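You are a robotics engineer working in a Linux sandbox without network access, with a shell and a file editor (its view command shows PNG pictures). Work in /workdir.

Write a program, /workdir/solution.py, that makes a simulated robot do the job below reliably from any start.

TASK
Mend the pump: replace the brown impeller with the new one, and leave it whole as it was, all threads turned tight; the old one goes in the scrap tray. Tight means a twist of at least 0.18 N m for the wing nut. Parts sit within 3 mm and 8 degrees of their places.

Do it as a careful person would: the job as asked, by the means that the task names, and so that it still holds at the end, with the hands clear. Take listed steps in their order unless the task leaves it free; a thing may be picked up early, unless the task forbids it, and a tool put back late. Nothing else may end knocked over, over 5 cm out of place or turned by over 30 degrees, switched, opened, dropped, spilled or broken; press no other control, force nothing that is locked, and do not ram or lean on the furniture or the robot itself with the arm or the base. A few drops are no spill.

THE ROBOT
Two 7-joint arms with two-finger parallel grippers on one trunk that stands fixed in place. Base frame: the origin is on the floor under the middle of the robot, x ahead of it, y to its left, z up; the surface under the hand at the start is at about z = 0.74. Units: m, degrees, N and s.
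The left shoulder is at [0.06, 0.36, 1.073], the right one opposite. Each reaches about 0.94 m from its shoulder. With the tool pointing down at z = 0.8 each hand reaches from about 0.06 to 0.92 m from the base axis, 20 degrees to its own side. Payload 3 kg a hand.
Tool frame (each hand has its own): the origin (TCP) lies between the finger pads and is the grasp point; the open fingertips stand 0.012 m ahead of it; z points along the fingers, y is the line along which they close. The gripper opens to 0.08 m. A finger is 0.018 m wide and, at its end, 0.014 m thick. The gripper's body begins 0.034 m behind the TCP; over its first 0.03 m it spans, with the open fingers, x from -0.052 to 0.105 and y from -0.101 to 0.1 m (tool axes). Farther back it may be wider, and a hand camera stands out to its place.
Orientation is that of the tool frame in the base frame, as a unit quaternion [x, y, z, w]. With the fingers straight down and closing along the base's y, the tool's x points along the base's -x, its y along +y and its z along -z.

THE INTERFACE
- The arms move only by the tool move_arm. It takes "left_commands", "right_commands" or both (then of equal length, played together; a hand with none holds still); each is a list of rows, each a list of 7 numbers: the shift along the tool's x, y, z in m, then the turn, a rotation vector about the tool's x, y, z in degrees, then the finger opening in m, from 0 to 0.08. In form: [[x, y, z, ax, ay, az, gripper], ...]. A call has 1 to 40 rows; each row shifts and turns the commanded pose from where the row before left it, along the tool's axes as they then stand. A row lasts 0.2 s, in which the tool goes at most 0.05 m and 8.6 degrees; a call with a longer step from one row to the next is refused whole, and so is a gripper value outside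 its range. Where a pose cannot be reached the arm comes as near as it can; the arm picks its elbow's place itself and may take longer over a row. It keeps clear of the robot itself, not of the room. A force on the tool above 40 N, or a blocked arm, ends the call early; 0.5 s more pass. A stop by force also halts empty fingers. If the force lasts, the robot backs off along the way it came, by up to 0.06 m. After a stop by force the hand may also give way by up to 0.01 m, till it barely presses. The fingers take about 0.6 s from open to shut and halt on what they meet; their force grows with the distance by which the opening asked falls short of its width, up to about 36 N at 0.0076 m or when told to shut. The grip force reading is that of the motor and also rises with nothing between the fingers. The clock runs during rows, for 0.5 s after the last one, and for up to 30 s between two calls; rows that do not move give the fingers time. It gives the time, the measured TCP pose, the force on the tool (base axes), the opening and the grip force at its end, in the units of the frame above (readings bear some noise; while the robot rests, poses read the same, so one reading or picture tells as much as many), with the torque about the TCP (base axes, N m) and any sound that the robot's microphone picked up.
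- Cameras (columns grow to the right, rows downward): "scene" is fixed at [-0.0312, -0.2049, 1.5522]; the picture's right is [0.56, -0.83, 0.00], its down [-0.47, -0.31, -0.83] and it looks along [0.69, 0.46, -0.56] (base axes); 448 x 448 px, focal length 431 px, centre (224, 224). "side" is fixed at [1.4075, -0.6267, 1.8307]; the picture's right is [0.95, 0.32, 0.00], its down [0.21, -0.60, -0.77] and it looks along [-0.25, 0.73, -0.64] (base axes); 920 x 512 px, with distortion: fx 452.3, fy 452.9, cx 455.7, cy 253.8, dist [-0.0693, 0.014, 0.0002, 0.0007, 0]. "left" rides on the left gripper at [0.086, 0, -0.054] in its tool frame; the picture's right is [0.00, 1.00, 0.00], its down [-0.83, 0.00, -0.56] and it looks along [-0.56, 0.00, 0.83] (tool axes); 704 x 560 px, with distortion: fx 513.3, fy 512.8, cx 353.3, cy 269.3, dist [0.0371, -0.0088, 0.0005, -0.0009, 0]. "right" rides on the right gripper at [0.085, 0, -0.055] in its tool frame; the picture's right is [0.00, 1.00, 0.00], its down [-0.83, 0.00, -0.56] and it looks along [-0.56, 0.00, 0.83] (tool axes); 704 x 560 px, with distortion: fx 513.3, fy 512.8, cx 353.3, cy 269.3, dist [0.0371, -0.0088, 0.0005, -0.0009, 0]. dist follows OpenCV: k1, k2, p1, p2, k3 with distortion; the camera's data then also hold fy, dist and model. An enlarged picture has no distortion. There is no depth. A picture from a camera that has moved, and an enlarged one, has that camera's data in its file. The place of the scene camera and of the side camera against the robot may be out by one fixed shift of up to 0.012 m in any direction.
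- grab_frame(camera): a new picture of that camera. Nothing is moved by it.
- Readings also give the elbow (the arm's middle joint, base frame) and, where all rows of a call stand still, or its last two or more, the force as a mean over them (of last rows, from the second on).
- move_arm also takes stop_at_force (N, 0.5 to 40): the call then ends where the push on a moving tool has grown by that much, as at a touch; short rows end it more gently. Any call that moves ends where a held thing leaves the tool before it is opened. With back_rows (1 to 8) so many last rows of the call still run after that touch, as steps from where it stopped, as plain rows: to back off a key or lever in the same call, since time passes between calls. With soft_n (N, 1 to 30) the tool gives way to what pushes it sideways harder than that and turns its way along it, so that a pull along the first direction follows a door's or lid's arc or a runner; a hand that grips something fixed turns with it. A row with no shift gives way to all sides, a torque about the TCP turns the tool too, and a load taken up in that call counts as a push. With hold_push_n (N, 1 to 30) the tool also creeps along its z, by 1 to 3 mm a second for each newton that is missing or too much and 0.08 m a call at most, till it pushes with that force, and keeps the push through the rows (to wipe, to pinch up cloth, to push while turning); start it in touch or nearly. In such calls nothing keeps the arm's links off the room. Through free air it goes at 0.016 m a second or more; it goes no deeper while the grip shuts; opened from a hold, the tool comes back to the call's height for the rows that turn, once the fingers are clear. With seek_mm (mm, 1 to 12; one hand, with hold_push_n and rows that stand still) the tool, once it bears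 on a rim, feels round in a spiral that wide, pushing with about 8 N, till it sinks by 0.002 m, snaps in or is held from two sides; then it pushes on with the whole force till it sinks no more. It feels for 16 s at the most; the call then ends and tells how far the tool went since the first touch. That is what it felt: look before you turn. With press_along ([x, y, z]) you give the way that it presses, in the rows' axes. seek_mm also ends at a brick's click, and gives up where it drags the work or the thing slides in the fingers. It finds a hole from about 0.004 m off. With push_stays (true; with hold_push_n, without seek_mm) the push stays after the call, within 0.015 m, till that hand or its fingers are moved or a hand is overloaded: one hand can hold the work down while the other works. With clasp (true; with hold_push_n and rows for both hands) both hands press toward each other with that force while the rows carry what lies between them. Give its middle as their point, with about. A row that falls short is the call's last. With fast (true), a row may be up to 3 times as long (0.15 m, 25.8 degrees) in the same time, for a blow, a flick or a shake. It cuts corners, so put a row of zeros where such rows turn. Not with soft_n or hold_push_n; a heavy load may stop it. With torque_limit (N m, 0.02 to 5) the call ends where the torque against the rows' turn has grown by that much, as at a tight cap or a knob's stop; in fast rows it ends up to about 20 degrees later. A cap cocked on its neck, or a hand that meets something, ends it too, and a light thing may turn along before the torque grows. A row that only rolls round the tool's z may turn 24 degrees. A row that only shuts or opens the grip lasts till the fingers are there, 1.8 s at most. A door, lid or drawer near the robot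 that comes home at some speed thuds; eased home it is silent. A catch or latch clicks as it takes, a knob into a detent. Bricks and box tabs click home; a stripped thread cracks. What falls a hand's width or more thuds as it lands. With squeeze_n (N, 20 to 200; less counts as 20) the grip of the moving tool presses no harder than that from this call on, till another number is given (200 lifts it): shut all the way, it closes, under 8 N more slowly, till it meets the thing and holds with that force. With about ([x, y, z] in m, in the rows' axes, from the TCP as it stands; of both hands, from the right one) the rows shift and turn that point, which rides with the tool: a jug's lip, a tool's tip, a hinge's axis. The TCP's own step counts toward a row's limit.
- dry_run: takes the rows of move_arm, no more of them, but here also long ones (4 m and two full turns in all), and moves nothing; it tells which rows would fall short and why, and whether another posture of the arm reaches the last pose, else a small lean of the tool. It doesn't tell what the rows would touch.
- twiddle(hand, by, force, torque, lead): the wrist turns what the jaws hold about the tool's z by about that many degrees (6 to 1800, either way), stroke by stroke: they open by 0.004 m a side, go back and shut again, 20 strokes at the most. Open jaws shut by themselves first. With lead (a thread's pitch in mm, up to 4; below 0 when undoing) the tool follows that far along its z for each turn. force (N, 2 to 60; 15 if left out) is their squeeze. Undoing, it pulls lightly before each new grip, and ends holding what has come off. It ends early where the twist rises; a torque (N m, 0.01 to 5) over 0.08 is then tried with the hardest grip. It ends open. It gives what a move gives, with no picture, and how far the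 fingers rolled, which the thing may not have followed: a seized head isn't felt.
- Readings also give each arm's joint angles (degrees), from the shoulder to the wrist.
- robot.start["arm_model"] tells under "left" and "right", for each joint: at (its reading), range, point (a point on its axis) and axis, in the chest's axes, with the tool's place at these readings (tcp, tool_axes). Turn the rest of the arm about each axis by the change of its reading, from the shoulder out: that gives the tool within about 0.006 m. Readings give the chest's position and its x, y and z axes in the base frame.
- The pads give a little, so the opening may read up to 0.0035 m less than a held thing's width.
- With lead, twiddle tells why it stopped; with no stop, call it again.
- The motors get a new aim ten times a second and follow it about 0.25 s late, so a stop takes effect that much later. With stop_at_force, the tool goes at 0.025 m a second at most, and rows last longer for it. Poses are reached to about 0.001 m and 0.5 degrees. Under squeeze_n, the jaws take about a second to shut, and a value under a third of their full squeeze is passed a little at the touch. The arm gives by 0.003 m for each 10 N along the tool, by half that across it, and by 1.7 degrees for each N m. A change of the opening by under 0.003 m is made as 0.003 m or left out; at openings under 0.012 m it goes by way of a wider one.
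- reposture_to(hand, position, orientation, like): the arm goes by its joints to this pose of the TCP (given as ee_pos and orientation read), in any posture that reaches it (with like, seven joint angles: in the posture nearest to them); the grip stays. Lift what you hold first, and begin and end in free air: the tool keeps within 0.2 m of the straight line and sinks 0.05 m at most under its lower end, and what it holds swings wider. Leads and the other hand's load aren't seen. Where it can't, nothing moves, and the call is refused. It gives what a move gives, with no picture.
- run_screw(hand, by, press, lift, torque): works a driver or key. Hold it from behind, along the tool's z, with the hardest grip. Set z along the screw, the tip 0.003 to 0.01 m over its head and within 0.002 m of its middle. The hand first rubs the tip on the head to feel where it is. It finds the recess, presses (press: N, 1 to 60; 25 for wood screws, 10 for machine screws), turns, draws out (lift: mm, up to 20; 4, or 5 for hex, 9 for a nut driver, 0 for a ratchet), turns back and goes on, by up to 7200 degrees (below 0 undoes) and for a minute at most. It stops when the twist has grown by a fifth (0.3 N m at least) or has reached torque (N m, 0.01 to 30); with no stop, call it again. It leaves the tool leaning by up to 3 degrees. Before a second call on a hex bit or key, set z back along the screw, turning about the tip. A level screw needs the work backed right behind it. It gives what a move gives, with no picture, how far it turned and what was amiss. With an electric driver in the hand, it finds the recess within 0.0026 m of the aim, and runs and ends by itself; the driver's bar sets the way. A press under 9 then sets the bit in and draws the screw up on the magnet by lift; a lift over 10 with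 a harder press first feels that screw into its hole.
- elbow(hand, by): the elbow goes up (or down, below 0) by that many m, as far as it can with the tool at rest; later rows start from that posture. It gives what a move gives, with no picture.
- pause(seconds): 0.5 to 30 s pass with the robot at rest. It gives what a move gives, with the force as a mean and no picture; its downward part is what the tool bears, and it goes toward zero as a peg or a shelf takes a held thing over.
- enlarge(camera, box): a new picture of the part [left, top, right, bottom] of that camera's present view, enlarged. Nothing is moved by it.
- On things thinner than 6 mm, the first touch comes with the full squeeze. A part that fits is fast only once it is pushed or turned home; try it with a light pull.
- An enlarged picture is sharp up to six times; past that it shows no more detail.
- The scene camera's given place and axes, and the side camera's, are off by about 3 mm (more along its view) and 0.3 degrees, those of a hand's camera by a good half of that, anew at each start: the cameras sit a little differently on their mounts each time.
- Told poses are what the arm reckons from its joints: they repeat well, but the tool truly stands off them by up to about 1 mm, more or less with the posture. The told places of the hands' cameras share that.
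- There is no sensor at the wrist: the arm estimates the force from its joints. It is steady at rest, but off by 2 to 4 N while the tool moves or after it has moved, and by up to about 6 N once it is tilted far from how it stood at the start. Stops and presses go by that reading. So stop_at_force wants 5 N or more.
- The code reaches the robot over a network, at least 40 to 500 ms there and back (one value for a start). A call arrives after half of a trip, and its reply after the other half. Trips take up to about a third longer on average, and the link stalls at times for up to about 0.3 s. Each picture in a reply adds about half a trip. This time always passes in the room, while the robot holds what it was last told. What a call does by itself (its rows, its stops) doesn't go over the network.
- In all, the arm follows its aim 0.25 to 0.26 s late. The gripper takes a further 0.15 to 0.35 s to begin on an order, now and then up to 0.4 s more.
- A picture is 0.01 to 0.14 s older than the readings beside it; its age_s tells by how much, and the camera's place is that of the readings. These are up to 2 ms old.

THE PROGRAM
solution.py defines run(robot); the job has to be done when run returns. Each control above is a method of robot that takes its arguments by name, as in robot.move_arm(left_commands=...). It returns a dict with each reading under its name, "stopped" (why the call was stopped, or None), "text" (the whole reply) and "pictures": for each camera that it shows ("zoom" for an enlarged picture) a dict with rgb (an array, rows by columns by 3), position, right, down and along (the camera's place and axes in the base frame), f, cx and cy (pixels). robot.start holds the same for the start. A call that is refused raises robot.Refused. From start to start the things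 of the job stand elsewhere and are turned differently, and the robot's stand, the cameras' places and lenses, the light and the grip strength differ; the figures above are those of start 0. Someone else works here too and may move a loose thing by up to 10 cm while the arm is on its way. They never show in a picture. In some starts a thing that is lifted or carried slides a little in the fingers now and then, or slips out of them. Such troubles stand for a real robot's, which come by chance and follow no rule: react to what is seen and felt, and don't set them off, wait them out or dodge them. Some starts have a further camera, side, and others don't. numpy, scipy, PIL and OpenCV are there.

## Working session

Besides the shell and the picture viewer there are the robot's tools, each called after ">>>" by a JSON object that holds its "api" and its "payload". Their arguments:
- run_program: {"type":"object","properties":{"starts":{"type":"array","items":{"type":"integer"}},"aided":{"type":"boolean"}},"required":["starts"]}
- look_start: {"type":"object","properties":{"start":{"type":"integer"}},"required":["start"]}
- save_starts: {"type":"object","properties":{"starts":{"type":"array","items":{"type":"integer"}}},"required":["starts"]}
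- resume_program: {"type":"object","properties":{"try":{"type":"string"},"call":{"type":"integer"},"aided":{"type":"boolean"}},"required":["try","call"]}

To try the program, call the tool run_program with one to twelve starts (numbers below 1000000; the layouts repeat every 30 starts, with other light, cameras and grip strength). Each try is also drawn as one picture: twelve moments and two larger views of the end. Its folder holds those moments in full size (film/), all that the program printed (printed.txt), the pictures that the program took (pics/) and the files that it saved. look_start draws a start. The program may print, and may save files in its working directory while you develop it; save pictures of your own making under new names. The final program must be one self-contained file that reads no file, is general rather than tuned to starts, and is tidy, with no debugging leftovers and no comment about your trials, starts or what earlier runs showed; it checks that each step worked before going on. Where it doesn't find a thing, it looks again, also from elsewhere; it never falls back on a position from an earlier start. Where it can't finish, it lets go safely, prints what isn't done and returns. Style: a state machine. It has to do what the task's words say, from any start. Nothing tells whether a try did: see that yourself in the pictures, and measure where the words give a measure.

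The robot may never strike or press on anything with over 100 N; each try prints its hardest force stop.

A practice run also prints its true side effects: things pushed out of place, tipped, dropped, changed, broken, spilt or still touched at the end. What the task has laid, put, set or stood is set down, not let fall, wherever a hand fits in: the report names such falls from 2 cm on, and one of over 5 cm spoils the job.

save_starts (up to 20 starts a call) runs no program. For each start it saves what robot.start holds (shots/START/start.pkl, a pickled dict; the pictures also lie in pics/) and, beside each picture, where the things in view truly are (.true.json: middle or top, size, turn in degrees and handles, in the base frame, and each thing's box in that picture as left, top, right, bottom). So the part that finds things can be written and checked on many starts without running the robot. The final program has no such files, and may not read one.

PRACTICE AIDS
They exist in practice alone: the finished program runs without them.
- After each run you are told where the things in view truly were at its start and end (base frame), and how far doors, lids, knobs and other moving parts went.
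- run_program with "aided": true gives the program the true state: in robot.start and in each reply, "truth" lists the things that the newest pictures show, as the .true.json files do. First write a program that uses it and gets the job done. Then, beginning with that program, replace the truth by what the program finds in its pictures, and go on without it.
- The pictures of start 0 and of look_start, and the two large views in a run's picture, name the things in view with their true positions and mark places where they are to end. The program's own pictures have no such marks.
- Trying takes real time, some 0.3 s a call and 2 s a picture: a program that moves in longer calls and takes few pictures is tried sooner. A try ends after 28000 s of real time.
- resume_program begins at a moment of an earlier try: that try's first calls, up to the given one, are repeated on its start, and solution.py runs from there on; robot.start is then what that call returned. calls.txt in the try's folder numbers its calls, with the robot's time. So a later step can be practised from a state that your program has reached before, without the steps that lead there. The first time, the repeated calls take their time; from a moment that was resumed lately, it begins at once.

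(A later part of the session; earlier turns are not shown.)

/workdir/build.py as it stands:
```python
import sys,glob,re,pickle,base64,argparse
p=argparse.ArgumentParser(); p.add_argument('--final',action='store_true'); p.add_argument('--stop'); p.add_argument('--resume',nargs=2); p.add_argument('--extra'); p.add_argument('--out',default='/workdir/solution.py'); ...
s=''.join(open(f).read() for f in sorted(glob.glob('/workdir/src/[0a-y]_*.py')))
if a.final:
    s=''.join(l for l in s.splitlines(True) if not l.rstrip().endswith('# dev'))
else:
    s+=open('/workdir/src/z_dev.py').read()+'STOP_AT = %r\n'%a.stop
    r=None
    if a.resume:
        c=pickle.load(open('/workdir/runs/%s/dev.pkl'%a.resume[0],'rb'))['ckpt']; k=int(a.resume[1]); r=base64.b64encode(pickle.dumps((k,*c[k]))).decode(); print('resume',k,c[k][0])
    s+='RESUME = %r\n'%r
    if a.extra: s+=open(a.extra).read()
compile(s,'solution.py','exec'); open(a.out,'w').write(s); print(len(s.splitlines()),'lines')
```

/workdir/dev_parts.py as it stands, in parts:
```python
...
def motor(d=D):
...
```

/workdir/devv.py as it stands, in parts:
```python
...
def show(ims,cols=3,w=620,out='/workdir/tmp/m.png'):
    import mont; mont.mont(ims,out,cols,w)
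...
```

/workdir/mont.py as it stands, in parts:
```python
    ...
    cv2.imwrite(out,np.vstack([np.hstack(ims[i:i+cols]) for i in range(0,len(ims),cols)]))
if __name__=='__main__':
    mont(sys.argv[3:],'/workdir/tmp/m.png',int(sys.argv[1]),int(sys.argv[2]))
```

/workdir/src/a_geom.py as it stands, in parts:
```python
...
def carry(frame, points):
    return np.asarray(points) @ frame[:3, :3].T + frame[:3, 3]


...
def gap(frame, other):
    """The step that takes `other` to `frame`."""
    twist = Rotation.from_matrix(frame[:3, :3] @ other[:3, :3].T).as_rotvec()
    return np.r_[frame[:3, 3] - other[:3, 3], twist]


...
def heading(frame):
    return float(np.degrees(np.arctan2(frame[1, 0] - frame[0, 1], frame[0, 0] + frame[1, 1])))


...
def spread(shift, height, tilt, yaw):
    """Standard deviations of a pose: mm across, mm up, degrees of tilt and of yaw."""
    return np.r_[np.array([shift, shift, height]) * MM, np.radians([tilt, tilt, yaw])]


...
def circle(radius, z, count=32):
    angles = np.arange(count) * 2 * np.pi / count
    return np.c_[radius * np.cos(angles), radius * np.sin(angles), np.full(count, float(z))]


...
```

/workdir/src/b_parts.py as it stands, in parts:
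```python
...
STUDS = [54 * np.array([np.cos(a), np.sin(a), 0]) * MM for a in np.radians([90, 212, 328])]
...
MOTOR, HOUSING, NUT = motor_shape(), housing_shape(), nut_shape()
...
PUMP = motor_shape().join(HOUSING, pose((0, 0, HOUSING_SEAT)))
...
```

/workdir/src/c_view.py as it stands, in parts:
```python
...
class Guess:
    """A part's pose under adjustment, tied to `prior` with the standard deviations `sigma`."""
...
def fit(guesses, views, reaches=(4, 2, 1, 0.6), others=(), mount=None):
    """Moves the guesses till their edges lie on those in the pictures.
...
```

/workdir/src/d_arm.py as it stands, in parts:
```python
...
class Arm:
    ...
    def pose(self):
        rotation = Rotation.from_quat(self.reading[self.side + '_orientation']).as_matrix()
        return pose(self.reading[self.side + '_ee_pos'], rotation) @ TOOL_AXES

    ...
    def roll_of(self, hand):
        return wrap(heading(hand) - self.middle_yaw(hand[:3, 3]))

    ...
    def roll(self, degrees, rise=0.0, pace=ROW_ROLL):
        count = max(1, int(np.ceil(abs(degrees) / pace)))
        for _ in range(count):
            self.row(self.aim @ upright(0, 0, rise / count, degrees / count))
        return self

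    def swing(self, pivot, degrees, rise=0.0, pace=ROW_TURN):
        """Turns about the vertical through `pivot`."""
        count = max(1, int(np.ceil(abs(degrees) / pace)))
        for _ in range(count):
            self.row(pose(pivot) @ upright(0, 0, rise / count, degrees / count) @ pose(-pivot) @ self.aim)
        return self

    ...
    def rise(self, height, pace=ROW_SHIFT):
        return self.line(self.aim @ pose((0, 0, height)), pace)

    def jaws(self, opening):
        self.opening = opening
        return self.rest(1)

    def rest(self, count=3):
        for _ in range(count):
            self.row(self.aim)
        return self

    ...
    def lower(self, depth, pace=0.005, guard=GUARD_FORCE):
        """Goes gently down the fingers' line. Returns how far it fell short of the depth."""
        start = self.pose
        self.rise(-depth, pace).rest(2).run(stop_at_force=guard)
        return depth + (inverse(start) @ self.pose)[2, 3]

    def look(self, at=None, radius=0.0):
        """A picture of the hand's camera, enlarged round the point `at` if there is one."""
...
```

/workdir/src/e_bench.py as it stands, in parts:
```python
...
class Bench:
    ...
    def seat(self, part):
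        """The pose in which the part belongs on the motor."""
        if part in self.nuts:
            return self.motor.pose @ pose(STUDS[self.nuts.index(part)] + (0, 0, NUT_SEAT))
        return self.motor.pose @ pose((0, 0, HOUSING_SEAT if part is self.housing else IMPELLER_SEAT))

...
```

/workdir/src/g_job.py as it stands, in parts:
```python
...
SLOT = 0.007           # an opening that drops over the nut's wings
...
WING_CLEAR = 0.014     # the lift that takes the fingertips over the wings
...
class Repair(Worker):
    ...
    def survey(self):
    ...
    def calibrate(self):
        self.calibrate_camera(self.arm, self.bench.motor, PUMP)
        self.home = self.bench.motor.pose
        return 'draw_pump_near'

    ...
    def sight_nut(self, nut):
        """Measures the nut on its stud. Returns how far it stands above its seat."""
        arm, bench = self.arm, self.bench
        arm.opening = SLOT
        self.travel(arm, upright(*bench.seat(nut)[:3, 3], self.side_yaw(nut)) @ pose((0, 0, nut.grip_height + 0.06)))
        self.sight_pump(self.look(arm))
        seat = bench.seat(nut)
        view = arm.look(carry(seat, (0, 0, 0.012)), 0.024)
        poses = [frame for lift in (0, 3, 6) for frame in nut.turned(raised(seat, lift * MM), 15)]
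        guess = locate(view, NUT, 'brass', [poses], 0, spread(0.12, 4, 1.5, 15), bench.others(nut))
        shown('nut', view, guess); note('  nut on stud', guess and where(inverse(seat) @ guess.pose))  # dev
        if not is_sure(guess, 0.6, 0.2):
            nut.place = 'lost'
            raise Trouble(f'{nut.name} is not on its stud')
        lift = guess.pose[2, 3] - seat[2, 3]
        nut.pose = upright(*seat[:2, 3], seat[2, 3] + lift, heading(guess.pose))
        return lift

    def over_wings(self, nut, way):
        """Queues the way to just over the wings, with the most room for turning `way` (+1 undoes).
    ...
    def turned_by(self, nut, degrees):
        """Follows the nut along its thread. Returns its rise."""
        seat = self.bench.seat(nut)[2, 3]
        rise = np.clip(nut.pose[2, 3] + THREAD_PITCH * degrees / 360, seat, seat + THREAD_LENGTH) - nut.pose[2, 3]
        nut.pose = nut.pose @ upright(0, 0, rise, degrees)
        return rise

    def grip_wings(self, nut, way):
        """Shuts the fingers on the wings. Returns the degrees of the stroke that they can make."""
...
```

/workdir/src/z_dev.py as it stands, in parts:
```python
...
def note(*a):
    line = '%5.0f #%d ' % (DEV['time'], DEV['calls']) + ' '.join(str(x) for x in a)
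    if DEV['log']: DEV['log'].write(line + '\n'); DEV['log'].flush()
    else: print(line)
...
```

```bash
cd /workdir/runs && for s in 0 2 4 13 15 7; do echo "-- $s"; grep -E " nut \(| nut none|nut on stud|pump lifted|pump carried|stop " 014_start$s/log.txt | cut -c1-170 | head -22; done; ls 014_start0/pics | head -30
```

```text
-- 0
   24 #16 nut (609.1 133.4 807.2) y-120.9 t0.3 s0.89 o0.13 n135 v8
   24 #16   nut on stud (0.0 -0.0 0.1) y0.1 t0.3
   90 #58 nut (562.3 215.1 806.8) y-121.1 t0.2 s0.93 o0.25 n155 v28
   90 #58   nut on stud (-0.0 0.0 0.0) y-0.1 t0.1
  167 #75 nut (562.0 215.4 813.0) y31.2 t0.4 s0.92 o0.32 n144 v30
  167 #75   nut on stud (-0.2 -0.1 5.9) y152.1 t0.3
  194 #93 nut (515.0 136.6 806.7) y-121.1 t0.2 s0.95 o0.26 n158 v34
  194 #93   nut on stud (0.1 -0.0 -0.0) y0.1 t0.1
  225 #101 stop left stopped in row 4 (left hand): the force on the tool passed its limit at 50 N (the readings are from after the  [-0.4  2.2  2.1] (515.5 136.2 841.5) y
  294 #145 nut (519.6 130.5 808.8) y-30.8 t0.2 s0.94 o0.15 n146 v55
  294 #145   nut on stud (-0.0 -0.0 1.8) y86.4 t0.1
  368 #192 stop left stopped in row 4 (left hand): the force on the tool changed by as much as was asked; the commanded pose now li [ 2.7  2.3 -6.5] (566.7 159.9 856.0) y
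  448 #242 stop left stopped in row 3 (left hand): the force on the tool changed by as much as was asked; the commanded pose now li [ 0.8  3.4 -3.2] (566.1 158.3 855.6) y
  532 #296 stop left stopped in row 3 (left hand): the force on the tool changed by as much as was asked; the commanded pose now li [ 1.4  0.3 -4.6] (565.2 159.5 855.7) y
  608 #344 stop left stopped in row 3 (left hand): the force on the tool changed by as much as was asked; the commanded pose now li [ 3.   2.1 -6.2] (565.9 160.3 855.7) y
  684 #392 stop left stopped in row 4 (left hand): the force on the tool changed by as much as was asked; the commanded pose now li [-2.5  3.1 -5.3] (566.1 161.3 856.1) y
  762 #442 stop left stopped in row 3 (left hand): the force on the tool changed by as much as was asked; the commanded pose now li [-0.7  0.8 -4.9] (565.4 161.8 855.6) y
-- 2
   39 #22 pump lifted 9.4 [ -1.2  -2.3 -13.1] 0.0293
   43 #24 pump carried 9.7 [  1.3  -1.  -13. ] 0.0293
   52 #31 nut (808.4 145.3 806.9) y-87.6 t0.3 s0.92 o0.13 n140 v12
   52 #31   nut on stud (0.0 -0.0 -0.1) y-0.1 t0.4
  126 #73 nut (723.8 187.3 806.6) y-87.6 t0.4 s0.92 o0.33 n154 v32
  126 #73   nut on stud (-0.1 -0.1 -0.1) y-0.0 t0.4
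  149 #80 stop left stopped in row 23 (left hand): the force on the tool passed its limit at 43 N (the readings are from after the [ 2.  -2.1  1.4] (723.3 187.5 840.9) y-
  214 #116 nut (721.7 191.8 808.2) y17.6 t0.3 s0.90 o0.26 n143 v49
  214 #116   nut on stud (-0.1 -0.0 1.4) y106.7 t0.3
  277 #132 nut (721.2 192.1 812.6) y33.1 t0.3 s0.89 o0.34 n135 v51
  277 #132   nut on stud (-0.1 -0.0 5.8) y122.0 t0.4
  302 #147 nut (723.3 100.7 806.9) y-88.9 t0.2 s0.93 o0.26 n157 v55
  302 #147   nut on stud (0.0 -0.0 -0.1) y-0.0 t0.1
  380 #163 nut (722.3 100.6 813.0) y25.3 t0.2 s0.92 o0.23 n156 v57
  380 #163   nut on stud (0.1 -0.0 6.2) y114.5 t0.2
  421 #187 stop left stopped in row 4 (left hand): the force on the tool changed by as much as was asked; the commanded pose now li [ 2.9 -0.8 -5.1] (749.8 147.6 856.2) y
  437 #199 stop left stopped in row 4 (left hand): the force on the tool changed by as much as was asked; the commanded pose now li [ 1.6  0.2 -4.5] (750.1 149.1 856.2) y
  455 #211 stop left stopped in row 6 (left hand): the force on the tool changed by as much as was asked; the commanded pose now li [  0.7  -1.6 -11.3] (749.3 149.6 867.2
  472 #223 stop left stopped in row 4 (left hand): the force on the tool changed by as much as was asked; the commanded pose now li [ 2.  -1.1 -5.2] (750.2 148.8 856.2) y
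  490 #235 stop left stopped in row 4 (left hand): the force on the tool changed by as much as was asked; the commanded pose now li [ 2.4 -2.6  0. ] (750.3 149.3 855.8) y
  509 #247 stop left stopped in row 3 (left hand): the force on the tool changed by as much as was asked; the commanded pose now li [ 1.2 -1.7 -0.1] (749.2 150.9 855.4) y
-- 4
   26 #16 nut (574.8 332.2 807.0) y-69.4 t0.1 s0.92 o0.14 n140 v8
   26 #16   nut on stud (-0.0 0.1 0.2) y-0.1 t0.2
   98 #58 nut (481.3 345.7 806.5) y-69.0 t0.4 s0.92 o0.32 n153 v28
   98 #58   nut on stud (-0.1 -0.1 -0.1) y0.3 t0.4
  124 #67 stop left stopped in row 21 (left hand): the force on the tool passed its limit at 46 N (the readings are from after the [-1.9 -2.5  3.1] (481.6 344.7 841.1) y-
  125 #70 nut (478.9 346.3 807.9) y53.9 t0.3 s0.92 o0.21 n146 v30
  125 #70   nut on stud (-0.1 -0.1 1.4) y122.8 t0.2
  167 #81 stop left stopped in row 8 (left hand): the force on the tool passed its limit at 67 N (the readings are from after the  [-4.4 -0.4  1.8] (479.3 346.3 844.3) y-
  169 #84 nut (476.6 346.0 810.9) y20.0 t0.2 s0.92 o0.36 n145 v32
  169 #84   nut on stud (-0.1 -0.0 4.3) y88.4 t0.1
  190 #93 stop left stopped in row 4 (left hand): the force on the tool passed its limit at 45 N (the readings are from after the  [-2.7  0.2  2.6] (477.2 346.1 845.1) y-
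  192 #96 nut (475.2 348.7 812.1) y37.7 t0.3 s0.91 o0.32 n145 v34
  192 #96   nut on stud (-0.2 -0.1 5.4) y107.7 t0.3
  216 #106 nut (474.4 348.3 812.8) y44.5 t0.5 s0.92 o0.34 n147 v36
  216 #106   nut on stud (0.0 0.0 6.3) y114.2 t0.6
  242 #122 nut (506.2 262.8 806.8) y110.1 t0.2 s0.94 o0.26 n158 v40
  242 #122   nut on stud (0.1 -0.0 -0.1) y179.8 t0.1
  267 #131 stop left stopped in row 21 (left hand): the force on the tool passed its limit at 40 N (the readings are from after the [-0.4 -0.9  1.5] (506.4 261.8 841.0) y
  270 #134 nut (509.4 258.8 808.0) y25.9 t0.1 s0.94 o0.28 n154 v42
  270 #134   nut on stud (0.1 -0.1 1.2) y93.6 t0.0
  330 #147 nut (508.7 258.9 812.8) y34.2 t0.4 s0.95 o0.23 n157 v44
  330 #147   nut on stud (-0.1 0.0 6.0) y102.1 t0.4
-- 13
   34 #20 pump lifted 4.7 [  0.2  -0.6 -12.2] 0.0294
   38 #22 pump carried 8.7 [  0.3   0.8 -12.2] 0.0294
   46 #29 nut (798.8 112.2 806.8) y-67.6 t0.1 s0.92 o0.12 n139 v12
   46 #29   nut on stud (-0.0 0.1 -0.1) y0.0 t0.2
  114 #71 nut (704.8 123.6 806.9) y-67.7 t0.1 s0.89 o0.33 n150 v32
  114 #71   nut on stud (-0.0 -0.1 0.0) y0.1 t0.2
  197 #89 nut (704.9 126.0 813.4) y33.4 t0.5 s0.90 o0.32 n143 v34
  197 #89   nut on stud (0.1 0.0 6.6) y102.2 t0.6
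  224 #107 nut (738.0 40.4 806.9) y-68.7 t0.3 s0.91 o0.26 n154 v38
  224 #107   nut on stud (0.0 -0.0 -0.1) y0.0 t0.3
  309 #124 nut (738.4 39.3 812.8) y30.5 t0.5 s0.94 o0.31 n154 v40
  309 #124   nut on stud (-0.1 0.1 5.8) y96.2 t0.6
  348 #148 stop left stopped in row 5 (left hand): the force on the tool changed by as much as was asked; the commanded pose now li [  0.9  -0.8 -11.6] (745.6 92.2 862.0)
  428 #198 stop left stopped in row 4 (left hand): the force on the tool changed by as much as was asked; the commanded pose now li [ 2.8 -0.1 -4.4] (746.0 93.2 855.2) y2
  510 #249 stop left stopped in row 4 (left hand): the force on the tool changed by as much as was asked; the commanded pose now li [  0.5  -1.4 -12. ] (746.0 93.7 858.7)
  589 #298 stop left stopped in row 6 (left hand): the force on the tool changed by as much as was asked; the commanded pose now li [  0.7   1.4 -11.5] (746.6 92.9 866.5)
  670 #348 stop left stopped in row 4 (left hand): the force on the tool changed by as much as was asked; the commanded pose now li [ 0.2  0.4 -4.2] (747.9 93.7 854.3) y2
  751 #398 stop left stopped in row 4 (left hand): the force on the tool changed by as much as was asked; the commanded pose now li [ 2.1  0.7 -6.6] (745.5 94.1 854.2) y2
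-- 15
   49 #23 pump lifted 9.4 [ -1.    0.  -11.8] 0.0295
   52 #25 pump carried 10.0 [ -0.1   0.9 -11.9] 0.0295
   62 #32 nut (792.7 -94.2 806.9) y-93.9 t0.2 s0.87 o0.15 n131 v12
   62 #32   nut on stud (0.0 0.0 -0.1) y-0.1 t0.2
  150 #74 nut (714.0 -42.9 806.1) y-93.8 t0.2 s0.91 o0.25 n127 v32
  150 #74   nut on stud (-0.1 -0.1 -0.6) y0.1 t0.3
  233 #90 nut (715.0 -43.8 812.2) y-72.5 t0.6 s0.94 o0.27 n157 v34
  233 #90   nut on stud (0.2 0.1 5.2) y22.3 t0.6
  264 #102 nut (714.9 -43.4 812.8) y-12.5 t0.2 s0.93 o0.24 n151 v36
  264 #102   nut on stud (-0.3 -0.1 5.9) y82.4 t0.3
  288 #115 stop right stopped in row 4 (right hand): the held thing left the tool; the commanded pose is now the measured one [-0.7 -0.3  0.4] (621.5 -239.8 804.6) y26.9 
  391 #164 nut (706.4 -134.4 806.7) y-94.8 t0.2 s0.93 o0.33 n155 v61
  391 #164   nut on stud (0.0 -0.0 0.0) y0.1 t0.1
  473 #180 nut (707.5 -133.8 812.4) y-20.8 t0.2 s0.91 o0.32 n144 v63
  473 #180   nut on stud (0.1 -0.0 5.7) y73.8 t0.3
  521 #204 stop right stopped in row 3 (right hand): the force on the tool changed by as much as was asked; the commanded pose now l [2.1 2.2 2. ] (739.8 -90.8 855.5) y-4
  546 #216 stop right stopped in row 4 (right hand): the force on the tool changed by as much as was asked; the commanded pose now l [ 0.9  1.3 -3.2] (740.5 -89.9 856.1) 
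  567 #228 stop right stopped in row 4 (right hand): the force on the tool changed by as much as was asked; the commanded pose now l [-2.1  0.3 -7. ] (739.0 -88.1 855.3) 
  588 #240 stop right stopped in row 3 (right hand): the force on the tool changed by as much as was asked; the commanded pose now l [ 1.8  1.5 -4.5] (739.9 -87.1 856.1) 
  608 #252 stop right stopped in row 4 (right hand): the force on the tool changed by as much as was asked; the commanded pose now l [-0.2  1.2 -3.7] (739.4 -87.2 855.2) 
  626 #262 stop right stopped in row 3 (right hand): the force on the tool changed by as much as was asked; the commanded pose now l [ 0.8  1.8 -3.6] (739.6 -85.6 855.7) 
-- 7
   24 #16 nut (670.7 187.1 807.4) y-93.2 t0.1 s0.93 o0.13 n141 v8
   24 #16   nut on stud (-0.0 -0.0 0.1) y-0.1 t0.2
   90 #58 nut (591.1 237.1 806.7) y-93.3 t0.3 s0.93 o0.25 n157 v28
   90 #58   nut on stud (0.1 0.1 -0.0) y-0.2 t0.2
  110 #66 stop left stopped in row 40 (left hand): the force on the tool passed its limit at 43 N (the readings are from after the [-1.4 -0.2  2.9] (590.0 237.5 840.9) y-
  114 #69 nut (587.7 237.0 807.5) y42.2 t0.4 s0.92 o0.21 n147 v30
  114 #69   nut on stud (0.0 -0.0 0.9) y134.3 t0.2
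  179 #85 nut (587.3 236.3 812.9) y34.9 t0.4 s0.91 o0.27 n144 v32
  179 #85   nut on stud (0.1 0.1 6.0) y126.5 t0.3
  207 #104 nut (584.5 145.0 806.7) y-91.7 t0.2 s0.93 o0.26 n157 v36
  207 #104   nut on stud (0.1 -0.1 -0.1) y-0.1 t0.2
  282 #121 nut (583.1 144.2 813.0) y27.6 t0.2 s0.95 o0.23 n159 v38
  282 #121   nut on stud (0.2 -0.1 6.1) y119.5 t0.2
  319 #145 stop left stopped in row 4 (left hand): the force on the tool changed by as much as was asked; the commanded pose now li [-2.6  1.2 -7. ] (613.3 189.1 855.9) y
  397 #195 stop left stopped in row 6 (left hand): the force on the tool changed by as much as was asked; the commanded pose now li [ -2.5   0.7 -11.5] (613.9 188.5 869.6
  474 #245 stop left stopped in row 3 (left hand): the force on the tool changed by as much as was asked; the commanded pose now li [-2.4  0.9  1.5] (613.4 187.7 855.4) y
  552 #295 stop left stopped in row 3 (left hand): the force on the tool changed by as much as was asked; the commanded pose now li [ 0.1 -2.1  0.7] (614.0 186.9 855.0) y
  628 #344 stop left stopped in row 4 (left hand): the force on the tool changed by as much as was asked; the commanded pose now li [-2.2  1.3 -6.5] (612.3 187.4 856.3) y
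  703 #392 stop left stopped in row 3 (left hand): the force on the tool changed by as much as was asked; the commanded pose now li [-2.6  1.5  1.8] (612.2 186.8 855.4) y
000_left.json
000_left.png
000_right.json
000_right.png
000_scene.json
000_scene.png
000_side.json
000_side.png
004_left.json
004_left.png
006_left.json
006_left.png
009_left.json
009_left.png
011_left.json
011_left.png
013_left.json
013_left.png
016_left.json
016_left.png
018_left.json
018_left.png
019_zoom.json
019_zoom.png
023_left.json
023_left.png
026_left.json
026_left.png
028_left.json
028_left.png
```

```bash
cd /workdir/runs && for s in 0 2 4 7; do echo "-- $s"; grep -E -B2 -A2 "passed its limit" 014_start$s/log.txt | grep -v spot | sed 's/stopped in//; s/(left hand): the force on the tool passed its limit//; s/(the readings are from after the//' | cut -c1-150; done; sed -n 60,70p 014_start4/calls.txt; grep -n -A3 -B6 "held thing" 014_start15/log.txt | cut -c1-200
```

```text
-- 0
  198 #95 settle [ 0.2  0.2 -0.1] [ 0.2 -0.1 -0.1]
  202 #98 loosen 0.07 [-1.2  5.  -0.8]
  225 #101 stop left  row 4  at 50 N   [-0.4  2.2  2.1] (515.5 136.2 841.5) y-161.1 t0.2
  227 #103 pump (566.2 158.6 747.9) y-119.2 t0.2 s0.35 o0.00 n177 v35
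-- 2
  130 #75 settle [0.2 0.1 0.1] [ 0.2  0.  -0.1]
  135 #78 loosen -0.02 [-0.9 -2.9 -0.8]
  149 #80 stop left  row 23  at 43 N  [ 2.  -2.1  1.4] (723.3 187.5 840.9) y-149.9 t0.2
  151 #82 pump (753.1 146.0 750.9) y-88.3 t0.5 s0.39 o0.00 n186 v33
-- 4
  104 #62 settle [ 0.6  0.4 -0.6] [-0.3 -0.2 -0. ]
  109 #65 loosen 0.08 [-2.7  0.2  1.7]
  124 #67 stop left  row 21  at 46 N  [-1.9 -2.5  3.1] (481.6 344.7 841.1) y-136.9 t0.2
  125 #69 pump (522.3 313.7 749.6) y-68.9 t0.1 s0.80 o0.00 n381 v29
  125 #70 nut (478.9 346.3 807.9) y53.9 t0.3 s0.92 o0.21 n146 v30
--
  131 #74 settle [0.1 0.3 0.3] [0.  0.  0.3]
  136 #77 loosen 0.17 [-2.7 -3.3  1.8]
  167 #81 stop left  row 8  at 67 N   [-4.4 -0.4  1.8] (479.3 346.3 844.3) y-137.1 t0.2
  169 #83 pump (520.2 313.8 749.7) y-68.4 t0.1 s0.80 o0.00 n381 v31
  169 #84 nut (476.6 346.0 810.9) y20.0 t0.2 s0.92 o0.36 n145 v32
--
  175 #88 settle [-0.8 -0.3  0.3] [ 0.   0.  -0.2]
  179 #91 loosen 0.1 [-5.8 -1.5  3.2]
  190 #93 stop left  row 4  at 45 N   [-2.7  0.2  2.6] (477.2 346.1 845.1) y-137.2 t0.1
  192 #95 pump (517.8 315.3 749.8) y-70.1 t0.1 s0.80 o0.00 n383 v33
  192 #96 nut (475.2 348.7 812.1) y37.7 t0.3 s0.91 o0.32 n145 v34
--
  249 #126 settle [0.4 0.3 0.4] [ 0.1  0.1 -0.4]
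  254 #129 loosen -0.16 [-2.1 -0.5  1.8]
  267 #131 stop left  row 21  at 40 N  [-0.4 -0.9  1.5] (506.4 261.8 841.0) y-147.2 t0.3
  270 #133 pump (518.5 312.2 749.9) y-67.7 t0.1 s0.78 o0.00 n412 v41
  270 #134 nut (509.4 258.8 808.0) y25.9 t0.1 s0.94 o0.28 n154 v42
-- 7
   96 #62 settle [ 0.6 -0.4 -0.6] [ 0.2 -0.3  0. ]
  100 #65 loosen 0.11 [-2.5  0.2  0.1]
  110 #66 stop left  row 40  at 43 N  [-1.4 -0.2  2.9] (590.0 237.5 840.9) y-148.0 t0.2
  114 #68 pump (614.6 190.0 749.7) y-92.1 t0.1 s0.78 o0.00 n387 v29
  114 #69 nut (587.7 237.0 807.5) y42.2 t0.4 s0.92 o0.21 n147 v30
60 101.9 s move_arm
61 103.1 s move_arm
62 104.4 s move_arm
63 106.0 s move_arm
64 107.3 s move_arm
65 109.0 s move_arm
66 118.7 s move_arm
67 123.6 s move_arm
68 125.3 s move_arm
69 125.4 s grab_frame
70 125.8 s enlarge
56-  264 #102   nut on stud (-0.3 -0.1 5.9) y82.4 t0.3
57-  273 #106 settle [-0.6  0.6 -0.6] [-0.1  0.2  0. ]
58-  278 #109 nut pull 2.3 [0.4 0.2 0.6]
59-  280 #110 nut pull 6.5 [0.2 0.1 0.5]
60-  286 #114 load wing nut 2 (-1.0 0.5 -25.4) y-0.2 t0.1 s0.93 o0.00 n81 v38
61-  286 #114   grip moved [-0.09  0.35  0.12] [ 0.1 -0.3 -0.2]
62:  288 #115 stop right stopped in row 4 (right hand): the held thing left the tool; the commanded pose is now the measured one [-0.7 -0.3  0.4] (621.5 -239.8 804.6) y26.9 t0.3
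63-  290 #116 PRINT take_off_nuts: the wing nut 2 slipped out of the fingers
64-  296 #119 spot wing nut 1 none v39
65-  300 #121 spot wing nut 1 (842.1 -85.8 751.4) y-176.2 t97.2 s0.52 o0.21 n44 v40
```

```bash
cd /workdir && cat mont.py; cat > show.py <<'E'
"""python3 show.py RUN COLS WIDTH v1 v2 ... : pictures of a run with the fits drawn in -> tmp/m.png (v may be 12:x0,y0,x1,y1)"""
import sys,glob,pickle,cv2,numpy as np,os
def load(run):
    d=pickle.load(open(f'/workdir/runs/{run}/dev.pkl','rb'))
    pics=[p for p in sorted(glob.glob(f'/workdir/runs/{run}/pics/*.png'),key=lambda p:int(os.path.basename(p).split('_')[0])) if not os.path.basename(p).startswith('000_')]
    n=len(d['views']); d['files']=dict(zip(sorted(d['views']),pics[-n:]))
    return d
if __name__=='__main__':
    run,cols,W=sys.argv[1],int(sys.argv[2]),int(sys.argv[3]); d=load(run); ims=[]
    for a in sys.argv[4:]:
        if '/' in a: run,a=a.split('/'); d=load(run)
        raw=a.endswith('r'); a=a.rstrip('r')
        v,_,crop=a.partition(':'); v=int(v); im=cv2.imread(d['files'][v])
        x0,y0,x1,y1=map(int,crop.split(',')) if crop else (0,0,im.shape[1],im.shape[0])
        k=W/(x1-x0); im=cv2.resize(im[y0:y1,x0:x1],(W,int(round((y1-y0)*k))),interpolation=cv2.INTER_AREA if k<1 else cv2.INTER_CUBIC)
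        for j,(n,tag,px) in enumerate([f for f in d['fits'] or [] if f[0]==v and not raw]):
            for p in (px+0.5-(x0,y0))*k-0.5: cv2.circle(im,(int(round(p[0])),int(round(p[1]))),0 if W<450 else 1,[(0,0,255),(255,0,255),(255,255,0),(255,0,0)][j%4],-1)
        cv2.putText(im,f'{run[-7:]} v{v}',(3,14),0,0.45,(0,255,255),1); ims.append(im)
    H=max(i.shape[0] for i in ims); ims=[np.pad(i,((0,H-i.shape[0]),(0,0),(0,0))) for i in ims]
    while len(ims)%cols: ims.append(ims[0]*0)
    cv2.imwrite('/workdir/tmp/m.png',np.vstack([np.hstack(ims[i:i+cols]) for i in range(0,len(ims),cols)]))
E
python3 show.py 014_start0 3 420 8r 28 30 32 014_start15/38 014_start15/39
```

```text
import sys,cv2,numpy as np,os
def mont(files,out,cols=2,w=700):
    ims=[]
    for f in files:
        im=cv2.imread(f) if isinstance(f,str) else f
        im=cv2.resize(im,(w,int(w*0.8)),interpolation=cv2.INTER_AREA) if abs(im.shape[0]/im.shape[1]-0.8)<0.03 else cv2.copyMakeBorder(s:=cv2.resize(im,None,fx=(k:=min(w/im.shape[1],int(w*0.8)/im.shape[0])),fy=k,interpolation=cv2.INTER_AREA)[:int(w*0.8),:w],0,int(w*0.8)-s.shape[0],0,w-s.shape[1],cv2.BORDER_CONSTANT)
        if isinstance(f,str): cv2.putText(im,os.path.basename(f)[:-4],(5,18),0,0.6,(0,255,255),1)
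        ims.append(im)
    while len(ims)%cols: ims.append(np.zeros_like(ims[0]))
    cv2.imwrite(out,np.vstack([np.hstack(ims[i:i+cols]) for i in range(0,len(ims),cols)]))
if __name__=='__main__':
    mont(sys.argv[3:],'/workdir/tmp/m.png',int(sys.argv[1]),int(sys.argv[2]))
```

View /workdir/tmp/m.png

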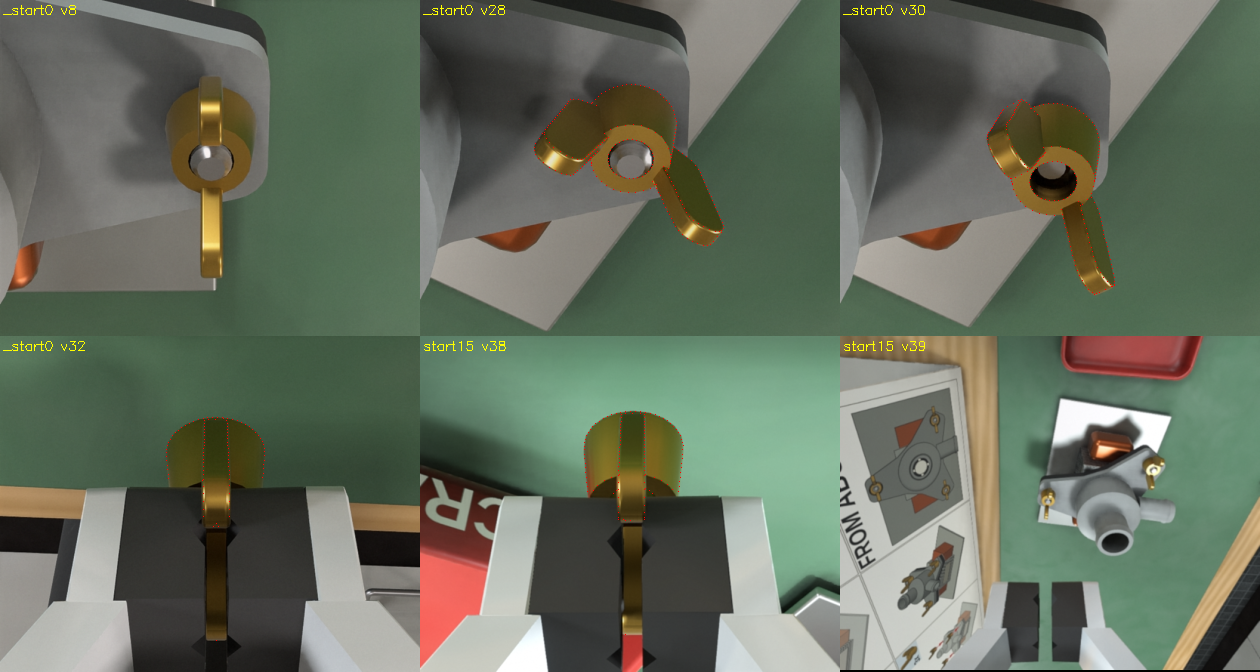

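```bash
cd /workdir && sed -i 's/if not is_sure(guess, 0.6, 0.2):/if not is_sure(guess, 0.7, 0.0):/' src/g_job.py && cat > tmp/x1.py <<'E'
def EXTRA(job, state):
    job.survey(); job.calibrate(); arm=job.arm; b=job.bench
    def st(tag, pic=True):
        e=gap(arm.pose,arm.aim); s=''
        if pic:
            v=arm.look(); g=Guess(PUMP,b.motor.pose,spread(5,0.3,0.1,4)); fit([g],[v],(4,2,1,0.6),[(NUT,n.pose,0.002) for n in b.nuts])
            stud=carry(g.pose,STUDS[b.nuts.index(nut)]); s='stud %s yaw %.1f s%.2f'%(((stud-b.seat(nut)[:3,3])[:2]*1000).round(1),heading(g.pose)-heading(b.motor.pose),g.score)
        note(tag,'roll %.0f'%arm.roll_of(arm.pose),'err',(e[:3]*1000).round(1),'F',arm.force,'J',arm.reading[arm.side+'_joint angles'],s)
    for nut in (b.nuts[1],b.nuts[2]):
        job.sight_nut(nut); st('sight')
        stroke=job.grip_wings(nut,1); st('gripped')
        arm.swing(nut.pose[:3,3],24,pace=6).rest(1).run(); st('loosened')
        arm.roll(stroke-24,job.turned_by(nut,stroke)).jaws(SLOT).rest(1).run(); st('first')
        for k in range(3):
            hand,stroke=job.over_wings(nut,1); arm.run(); st('over')
            arm.lower(WING_CLEAR,0.007); st('down')
            r=job.turned_by(nut,stroke)
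            if k==0:
                for i in range(8): arm.roll((stroke+12)/8,r/8).rest(2).run(); st('step',i%2)
            else: arm.roll(stroke+12,r).run(); st('rolled')
        arm.rise(0.02).run(); st('up')
E
python3 build.py --extra tmp/x1.py
```

```text
1774 lines
```

>>> {"api": "run_program", "payload": {"starts": [4,7], "aided": true}}

```text
start 4: the program ran to its end; ended at 137 s after 103 calls; force stops 0; side effects: none; picture: runs/015_start4/film.png
truly, at the start (base frame, m): drain pump motor middle [0.528, 0.314, 0.784], turned -69.0 degrees; impeller middle [0.429, 0.065, 0.757], turned 49.0 degrees; pump housing middle [0.528, 0.314, 0.832], turned -69.0 degrees; wing nut middle [0.575, 0.332, 0.817], turned -69.0 degrees; wing nut middle [0.481, 0.346, 0.817], turned -69.0 degrees; wing nut middle [0.514, 0.26, 0.817], turned -69.0 degrees; scrap tray top [0.563, -0.032, 0.754], turned 1.0 degrees; scrap tray middle [0.563, -0.032, 0.761], turned 1.0 degrees; green parts board middle [0.588, 0.221, 0.745], turned -88.0 degrees
truly, at the end (base frame, m): drain pump motor middle [0.527, 0.315, 0.784], turned -69.0 degrees; impeller middle [0.428, 0.065, 0.757], turned 49.0 degrees; pump housing middle [0.527, 0.314, 0.832], turned -69.0 degrees; wing nut middle [0.574, 0.332, 0.817], turned -69.0 degrees; wing nut middle [0.48, 0.346, 0.818], turned -111.0 degrees; wing nut middle [0.513, 0.26, 0.819], turned -141.0 degrees; scrap tray top [0.563, -0.032, 0.754], turned 1.0 degrees; green parts board middle [0.588, 0.221, 0.745], turned -88.0 degrees; scrap tray middle [0.563, -0.032, 0.761], turned 1.0 degrees; drain pump leaflet middle [0.87, 0.25, 0.873], turned -91.0 degrees

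start 7: the program ran to its end; ended at 113 s after 100 calls; force stops 0; side effects: none; picture: runs/015_start7/film.png
truly, at the start (base frame, m): drain pump motor middle [0.622, 0.191, 0.784], turned -93.0 degrees; impeller middle [0.715, -0.088, 0.762], turned 162.0 degrees; pump housing middle [0.621, 0.191, 0.832], turned -93.0 degrees; wing nut middle [0.672, 0.188, 0.817], turned -93.0 degrees; wing nut middle [0.592, 0.238, 0.817], turned -93.0 degrees; wing nut middle [0.586, 0.147, 0.817], turned -93.0 degrees; scrap tray top [0.736, -0.2, 0.754], turned -88.0 degrees; scrap tray middle [0.736, -0.2, 0.761], turned -88.0 degrees; green parts board middle [0.687, 0.089, 0.745], turned -88.0 degrees
truly, at the end (base frame, m): drain pump motor middle [0.621, 0.19, 0.784], turned -93.0 degrees; impeller middle [0.715, -0.088, 0.762], turned 162.0 degrees; pump housing middle [0.62, 0.19, 0.832], turned -93.0 degrees; wing nut middle [0.671, 0.188, 0.817], turned -93.0 degrees; wing nut middle [0.59, 0.238, 0.819], turned -145.0 degrees; wing nut middle [0.586, 0.146, 0.819], turned -152.0 degrees; scrap tray top [0.736, -0.2, 0.754], turned -88.0 degrees; green parts board middle [0.687, 0.089, 0.745], turned -88.0 degrees; scrap tray middle [0.736, -0.2, 0.761], turned -88.0 degrees; drain pump leaflet middle [0.977, 0.074, 0.873], turned -89.0 degrees
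```

```bash
cd /workdir/runs && sed -n '11,200p' 015_start7/log.txt | cut -c7-190 | sed 's/  */ /g'; echo;  sed -n '11,42p' 015_start4/log.txt | grep -v step| cut -c7-190 | sed 's/  */ /g'
```

```text
#16 nut on stud (0.0 0.0 -0.2) y-0.2 t0.1
#17 sight roll 87 err [ 0.3 0.3 -0.1] F [-0.5 -0.5 0.5] J [-6.1, 15.8, 18.9, 128.2, -8.1, 37.2, 47.3] stud [-0.1 -0.1] yaw -0.0 s0.79
#18 settle [ 0.2 -0.1 0.3] [0.2 0.1 0. ]
#21 gripped roll -35 err [-0. -0.2 -0. ] F [-3.3 1.5 4. ] J [-21.2, 27.0, 32.5, 127.2, -26.9, 32.3, -61.6] stud [-0.9 -0.1] yaw 0.2 s0.87
#23 loosened roll -11 err [ 0.3 -0.2 0.1] F [-2.3 -0.3 0.5] J [-17.7, 26.1, 29.2, 127.4, -24.1, 31.6, -39.5] stud [-0.6 -0.3] yaw 0.3 s0.80
#25 first roll 90 err [-0.1 -0.2 -0.1] F [-1.8 0. 0.3] J [2.9, 22.8, 9.6, 128.1, -8.0, 29.6, 50.6] stud [-0.8 0.1] yaw 0.3 s0.76
#27 over roll -90 err [0.2 0.3 0.5] F [-1. -0.5 -1. ] J [-30.8, 28.3, 42.4, 126.8, -32.6, 36.0, -112.6] stud [-1.1 -0.4] yaw 0.3 s0.85
#29 down roll -90 err [ 0.2 0.2 -0.1] F [-0.8 0.4 -0.4] J [-29.3, 30.1, 40.5, 126.4, -34.5, 34.7, -111.1] stud [-1.2 -0.5] yaw 0.2 s0.82
#30 step roll -66 err [-0.2 0. 0.6] F [-3.7 -0.1 0.2] J [-24.8, 28.1, 36.1, 126.8, -30.3, 33.6, -90.0] 
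#32 step roll -42 err [-0.1 0.2 -0.2] F [-0.9 -0.3 0.4] J [-20.4, 26.8, 31.7, 127.2, -25.9, 32.4, -69.0] stud [-0.9 -0. ] yaw 0.3 s0.84
#33 step roll -18 err [-0. -0.1 -0.5] F [-2.4 1. 0.6] J [-17.1, 25.9, 28.5, 127.4, -23.1, 31.6, -46.8] 
#35 step roll 6 err [ 0.1 -0.1 -0.6] F [-0.5 0.5 0.7] J [-12.1, 24.8, 23.8, 127.6, -19.4, 30.9, -25.4] stud [ 0.2 -1.6] yaw 0.1 s0.69
#36 step roll 30 err [ 0.2 0.2 -0.2] F [-2.3 0.9 0. ] J [-7.4, 23.9, 19.3, 127.9, -15.4, 30.3, -4.1] 
#38 step roll 54 err [ 0.3 0.3 -0.4] F [-2.3 -0.9 -0.1] J [-2.5, 23.3, 14.7, 128.0, -11.6, 29.8, 17.3] stud [-0.5 -0. ] yaw 0.3 s0.83
#39 step roll 78 err [ 0.3 0.4 -0.3] F [-2.3 0.3 -0.5] J [2.3, 22.9, 10.1, 128.2, -8.1, 29.4, 38.7] 
#41 step roll 102 err [ 0.3 0.5 -0.4] F [-1.9 3.8 0.7] J [7.2, 22.6, 5.4, 128.1, -4.6, 29.4, 60.3] stud [-0.7 0.2] yaw 0.3 s0.78
#43 over roll -90 err [-0.7 0.2 0. ] F [-3. 0.6 1.5] J [-28.3, 27.0, 39.8, 127.3, -30.4, 35.0, -114.0] stud [-1.2 -0.5] yaw 0.3 s0.83
#45 down roll -90 err [-0. -0.5 -0.1] F [-2.4 -0.7 0.7] J [-26.8, 28.9, 38.0, 126.8, -32.3, 33.7, -112.5] stud [-1. -0.5] yaw 0.3 s0.82
#47 rolled roll 103 err [ 0.4 0.7 -0.3] F [-2.1 2.6 -0.7] J [9.5, 22.4, 3.2, 128.2, -2.5, 29.4, 59.4] stud [-0.6 0.1] yaw 0.3 s0.78
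#49 over roll -90 err [ 0.4 -0.3 0.3] F [-2.1 1.8 1. ] J [-26.0, 26.3, 37.7, 127.0, -28.5, 35.0, -115.2] stud [-1.3 -0.6] yaw 0.4 s0.85
#51 down roll -90 err [-0.6 -0.4 -0.2] F [-1.4 0.1 -0.6] J [-24.7, 28.1, 36.1, 126.9, -30.3, 33.6, -113.8] stud [-1.4 -0.9] yaw 0.3 s0.82
#53 rolled roll 102 err [-0. 0.6 0.3] F [-2.2 0.1 -0.6] J [12.4, 22.2, 0.5, 128.3, -0.5, 29.4, 57.8] stud [-1. 0.] yaw 0.3 s0.78
#55 up roll 102 err [ 0.1 0.1 -0.1] F [-1.6 0.4 -0.4] J [12.3, 19.7, 0.6, 128.5, -0.5, 31.9, 57.4] stud [-0.9 0.4] yaw 0.5 s0.77
#57 pump (616.4 189.9 749.7) y-92.8 t0.1 s0.80 o0.00 n392 v26
#58 nut (585.7 145.5 806.7) y-92.9 t0.2 s0.93 o0.26 n156 v27
#58 nut on stud (0.0 -0.0 -0.0) y-0.1 t0.1
#59 sight roll 32 err [0.4 0.2 0.4] F [-1.9 1.7 -0.1] J [8.4, 18.6, 13.7, 123.3, -6.6, 39.0, -8.2] stud [-0.1 -0. ] yaw -0.0 s0.80
#63 settle [-0.3 0.3 0.1] [-0.2 0. -0.1]
#66 gripped roll -26 err [ 0.1 -0.5 0.3] F [-2.7 0.6 0. ] J [0.3, 27.2, 21.2, 122.8, -18.1, 33.0, -58.2] stud [-0.9 0.1] yaw -0.3 s0.78
#68 loosened roll -2 err [ 0.5 -0.2 0.4] F [-0.2 -0.5 -0.2] J [4.8, 26.5, 16.8, 122.9, -14.3, 32.4, -36.8] stud [-0.7 -0.1] yaw -0.2 s0.87
#70 first roll 90 err [ 0.3 -0.2 0.3] F [-1.5 1.4 -0.4] J [22.2, 25.3, 0.0, 123.2, 0.0, 31.7, 45.2] stud [-0.5 0.3] yaw -0.2 s0.79
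#72 over roll -90 err [-0.1 -0.2 0. ] F [-2.4 1.5 1.5] J [-10.7, 27.8, 32.3, 122.7, -25.1, 35.6, -118.0] stud [-1.2 0.3] yaw -0.3 s0.86
#74 down roll -90 err [0.2 0.2 0.4] F [-1.5 1.5 1.7] J [-9.8, 29.5, 31.1, 122.5, -26.5, 34.3, -117.0] stud [-1.1 -0.2] yaw -0.3 s0.85
#75 step roll -66 err [0.1 0.7 0.1] F [-2.8 3.8 -0.2] J [-5.2, 28.3, 26.5, 122.6, -22.6, 33.8, -95.2] 
#77 step roll -42 err [-0.3 0.1 -0.2] F [-2.3 2.4 0.8] J [-0.8, 27.4, 22.3, 122.7, -18.7, 33.3, -74.0] stud [-1.2 -0.1] yaw -0.3 s0.79
#78 step roll -18 err [-0.1 -0.3 0. ] F [-3. -0.4 -0.4] J [3.7, 26.5, 17.9, 123.0, -15.0, 32.5, -52.7] 
#80 step roll 6 err [ 0.3 -0.1 -0.1] F [-1.9 1.5 0.8] J [8.1, 26.0, 13.6, 123.1, -11.1, 32.1, -31.2] stud [-0.2 0.1] yaw -0.2 s0.85
#81 step roll 30 err [ 0.5 0.1 -0.1] F [-2.1 0.2 1.6] J [12.6, 25.6, 9.2, 123.2, -7.5, 31.8, -9.8] 
#83 step roll 54 err [ 0.7 0.4 -0.1] F [-1.9 0.4 0.5] J [17.1, 25.3, 4.8, 123.3, -3.8, 31.6, 11.7] stud [-0.5 0.2] yaw -0.3 s0.80
#84 step roll 78 err [ 0.5 0.6 -0.3] F [-2.1 3.8 2.1] J [21.8, 25.2, 0.3, 123.3, -0.3, 31.6, 33.6] 
#86 step roll 102 err [ 0.3 1. -0.4] F [-3.1 3.2 0.2] J [26.4, 25.3, -4.1, 123.2, 3.2, 31.9, 55.1] stud [-0.4 1. ] yaw -0.0 s0.65
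#88 over roll -90 err [-0.1 -0.5 -0.3] F [-2.1 0.8 0.2] J [-8.8, 27.3, 30.4, 122.7, -23.5, 35.5, -118.9] stud [-1.4 -0.1] yaw -0.2 s0.86
#90 down roll -90 err [ 0.1 0.2 -0.4] F [-1.2 0.6 0.6] J [-7.9, 29.0, 29.2, 122.4, -24.9, 34.1, -117.8] stud [-1. -0.1] yaw -0.2 s0.85
#92 rolled roll 103 err [-0.4 0.4 -0.3] F [-2.1 3.4 -2.3] J [28.0, 25.2, -5.6, 123.4, 4.8, 31.7, 54.3] stud [-0.3 0.7] yaw 0.0 s0.65
#94 over roll -90 err [ 0.4 -0.1 0.2] F [-3.1 1. -0.5] J [-5.8, 26.5, 27.5, 122.6, -20.7, 35.6, -120.8] stud [-1.1 -0.3] yaw -0.2 s0.85
#96 down roll -90 err [ 0.1 -0.5 0.7] F [-0.7 0.6 1.7] J [-5.0, 28.2, 26.5, 122.4, -22.0, 34.2, -119.7] stud [-1.1 -0.2] yaw -0.2 s0.85
#98 rolled roll 103 err [0.3 0.5 0.5] F [-4.5 3. 1.1] J [30.6, 25.2, -8.2, 123.3, 6.4, 32.0, 53.3] stud [-0.2 0.8] yaw 0.2 s0.64
#100 up roll 102 err [0.4 0.3 0. ] F [-1.9 0.9 0.3] J [30.8, 22.7, -8.4, 123.5, 5.6, 34.2, 53.3] stud [-0.1 0.3] yaw 0.1 s0.70

#16 nut on stud (-0.1 -0.1 0.0) y0.2 t0.3
#17 sight roll -80 err [-0.2 -0.1 -0.2] F [-0.8 -0.9 0.9] J [-17.5, -2.0, 19.6, 152.3, 1.8, 29.6, -126.7] stud [ 0. -0.] yaw -0.0 s0.81
#21 settle [ 0.4 0.1 -0.1] [0.1 0.1 0. ]
#24 gripped roll -22 err [-0.2 0.3 0.2] F [-1.5 -0.6 1.9] J [-17.5, 8.8, 17.9, 152.2, -7.8, 19.4, -61.4] stud [-0.5 -0. ] yaw 0.4 s0.85
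#26 loosened roll 2 err [-0.2 0.4 0.2] F [-1.9 0.3 0.4] J [-13.7, 8.7, 14.4, 152.2, -6.4, 19.3, -38.4] stud [-0.3 0.2] yaw 0.4 s0.81
#28 first roll 90 err [ 0.1 -0.3 0.2] F [-0.8 -0.1 0.6] J [-0.6, 8.3, 2.5, 152.2, -1.1, 19.3, 45.9] stud [-1. 0.3] yaw 0.5 s0.75
#30 over roll -90 err [ 0.1 -0.1 0.3] F [-2.3 -0.8 0.8] J [-17.6, 6.2, 18.5, 152.3, -5.2, 21.7, -131.2] stud [-0.6 -0.1] yaw 0.3 s0.85
#32 down roll -90 err [-0. -0.4 0. ] F [-1.8 -1.5 1.2] J [-20.8, 9.1, 20.9, 152.0, -9.5, 19.6, -128.0] stud [-1. -0.2] yaw 0.2 s0.85
#46 over roll -90 err [-0. -0.2 -0.5] F [-1. -2.1 0.5] J [-11.4, 6.1, 12.7, 152.3, -3.5, 21.7, -132.6] stud [-1. -0.1] yaw 0.3 s0.85
#47 stop left stopped in row 2 (left hand): the force on the tool changed by as much as was asked; the commanded pose now li [-1. 1.1 1.8] (481.5 345.1 840.5) y-137.0 t0.1
#48 down roll -90 err [0. 0. 0.] F [-1. 1.1 1.8] J [-11.3, 7.0, 12.5, 152.3, -4.2, 20.8, -131.9] stud [-1.1 -0.2] yaw 0.3 s0.85
#50 rolled roll 102 err [0. 0.5 0. ] F [-1.4 0.7 0.3] J [9.6, 6.8, -7.2, 152.2, 3.1, 21.0, 55.0] stud [-1.1 0.1] yaw 0.5 s0.75
#52 over roll -90 err [-0. -0.2 0.3] F [-3. -0.3 -0.5] J [-11.9, 5.9, 13.2, 152.3, -3.8, 22.1, -132.4] stud [-1. -0.3] yaw 0.3 s0.85
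#53 stop left stopped in row 2 (left hand): the force on the tool changed by as much as was asked; the commanded pose now li [-1.9 -1.5 3.7] (481.7 345.1 841.0) y-137.0 t0.2
#54 down roll -90 err [0. 0. 0.] F [-1.9 -1.5 3.7] J [-11.7, 7.0, 12.9, 152.2, -4.6, 21.0, -131.7] stud [-1.2 -0.2] yaw 0.3 s0.85
#56 rolled roll 103 err [0. 0.4 0. ] F [-1.8 -0.1 -1.1] J [9.1, 6.7, -6.7, 152.3, 2.7, 21.0, 55.4] stud [-1.1 0.3] yaw 0.5 s0.75
#58 up roll 102 err [-0.4 0.6 -0.5] F [-1.7 -0.6 -2. ] J [9.2, 3.2, -7.0, 152.5, 1.4, 24.3, 56.1] stud [-1.1 0.3] yaw 0.5 s0.77
#60 pump (523.4 313.1 750.1) y-68.8 t0.1 s0.78 o0.00 n391 v26
#61 nut (513.3 260.0 807.0) y-68.7 t0.3 s0.93 o0.27 n157 v27
#61 nut on stud (0.0 -0.0 0.0) y0.1 t0.3
#62 sight roll 46 err [-0.6 0.8 0.3] F [-1.8 -0.4 -0.7] J [13.5, 4.0, -1.2, 144.3, 1.1, 31.8, 0.4] stud [0. 0.] yaw -0.0 s0.78
#66 settle [ 0.1 -0.7 -0.1] [-0. 0.2 -0.3]
#69 gripped roll -11 err [-0.2 0.6 0. ] F [-2.5 -2.1 1.1] J [10.9, 13.3, 1.4, 143.9, -1.2, 23.2, -55.2] stud [ 0.4 -0.2] yaw 0.1 s0.80
#71 loosened roll 13 err [-0.4 0.4 0. ] F [-2. -4.1 -0.3] J [14.4, 13.3, -1.9, 143.9, 1.5, 23.2, -33.3] stud [0.5 0. ] yaw 0.2 s0.87
```

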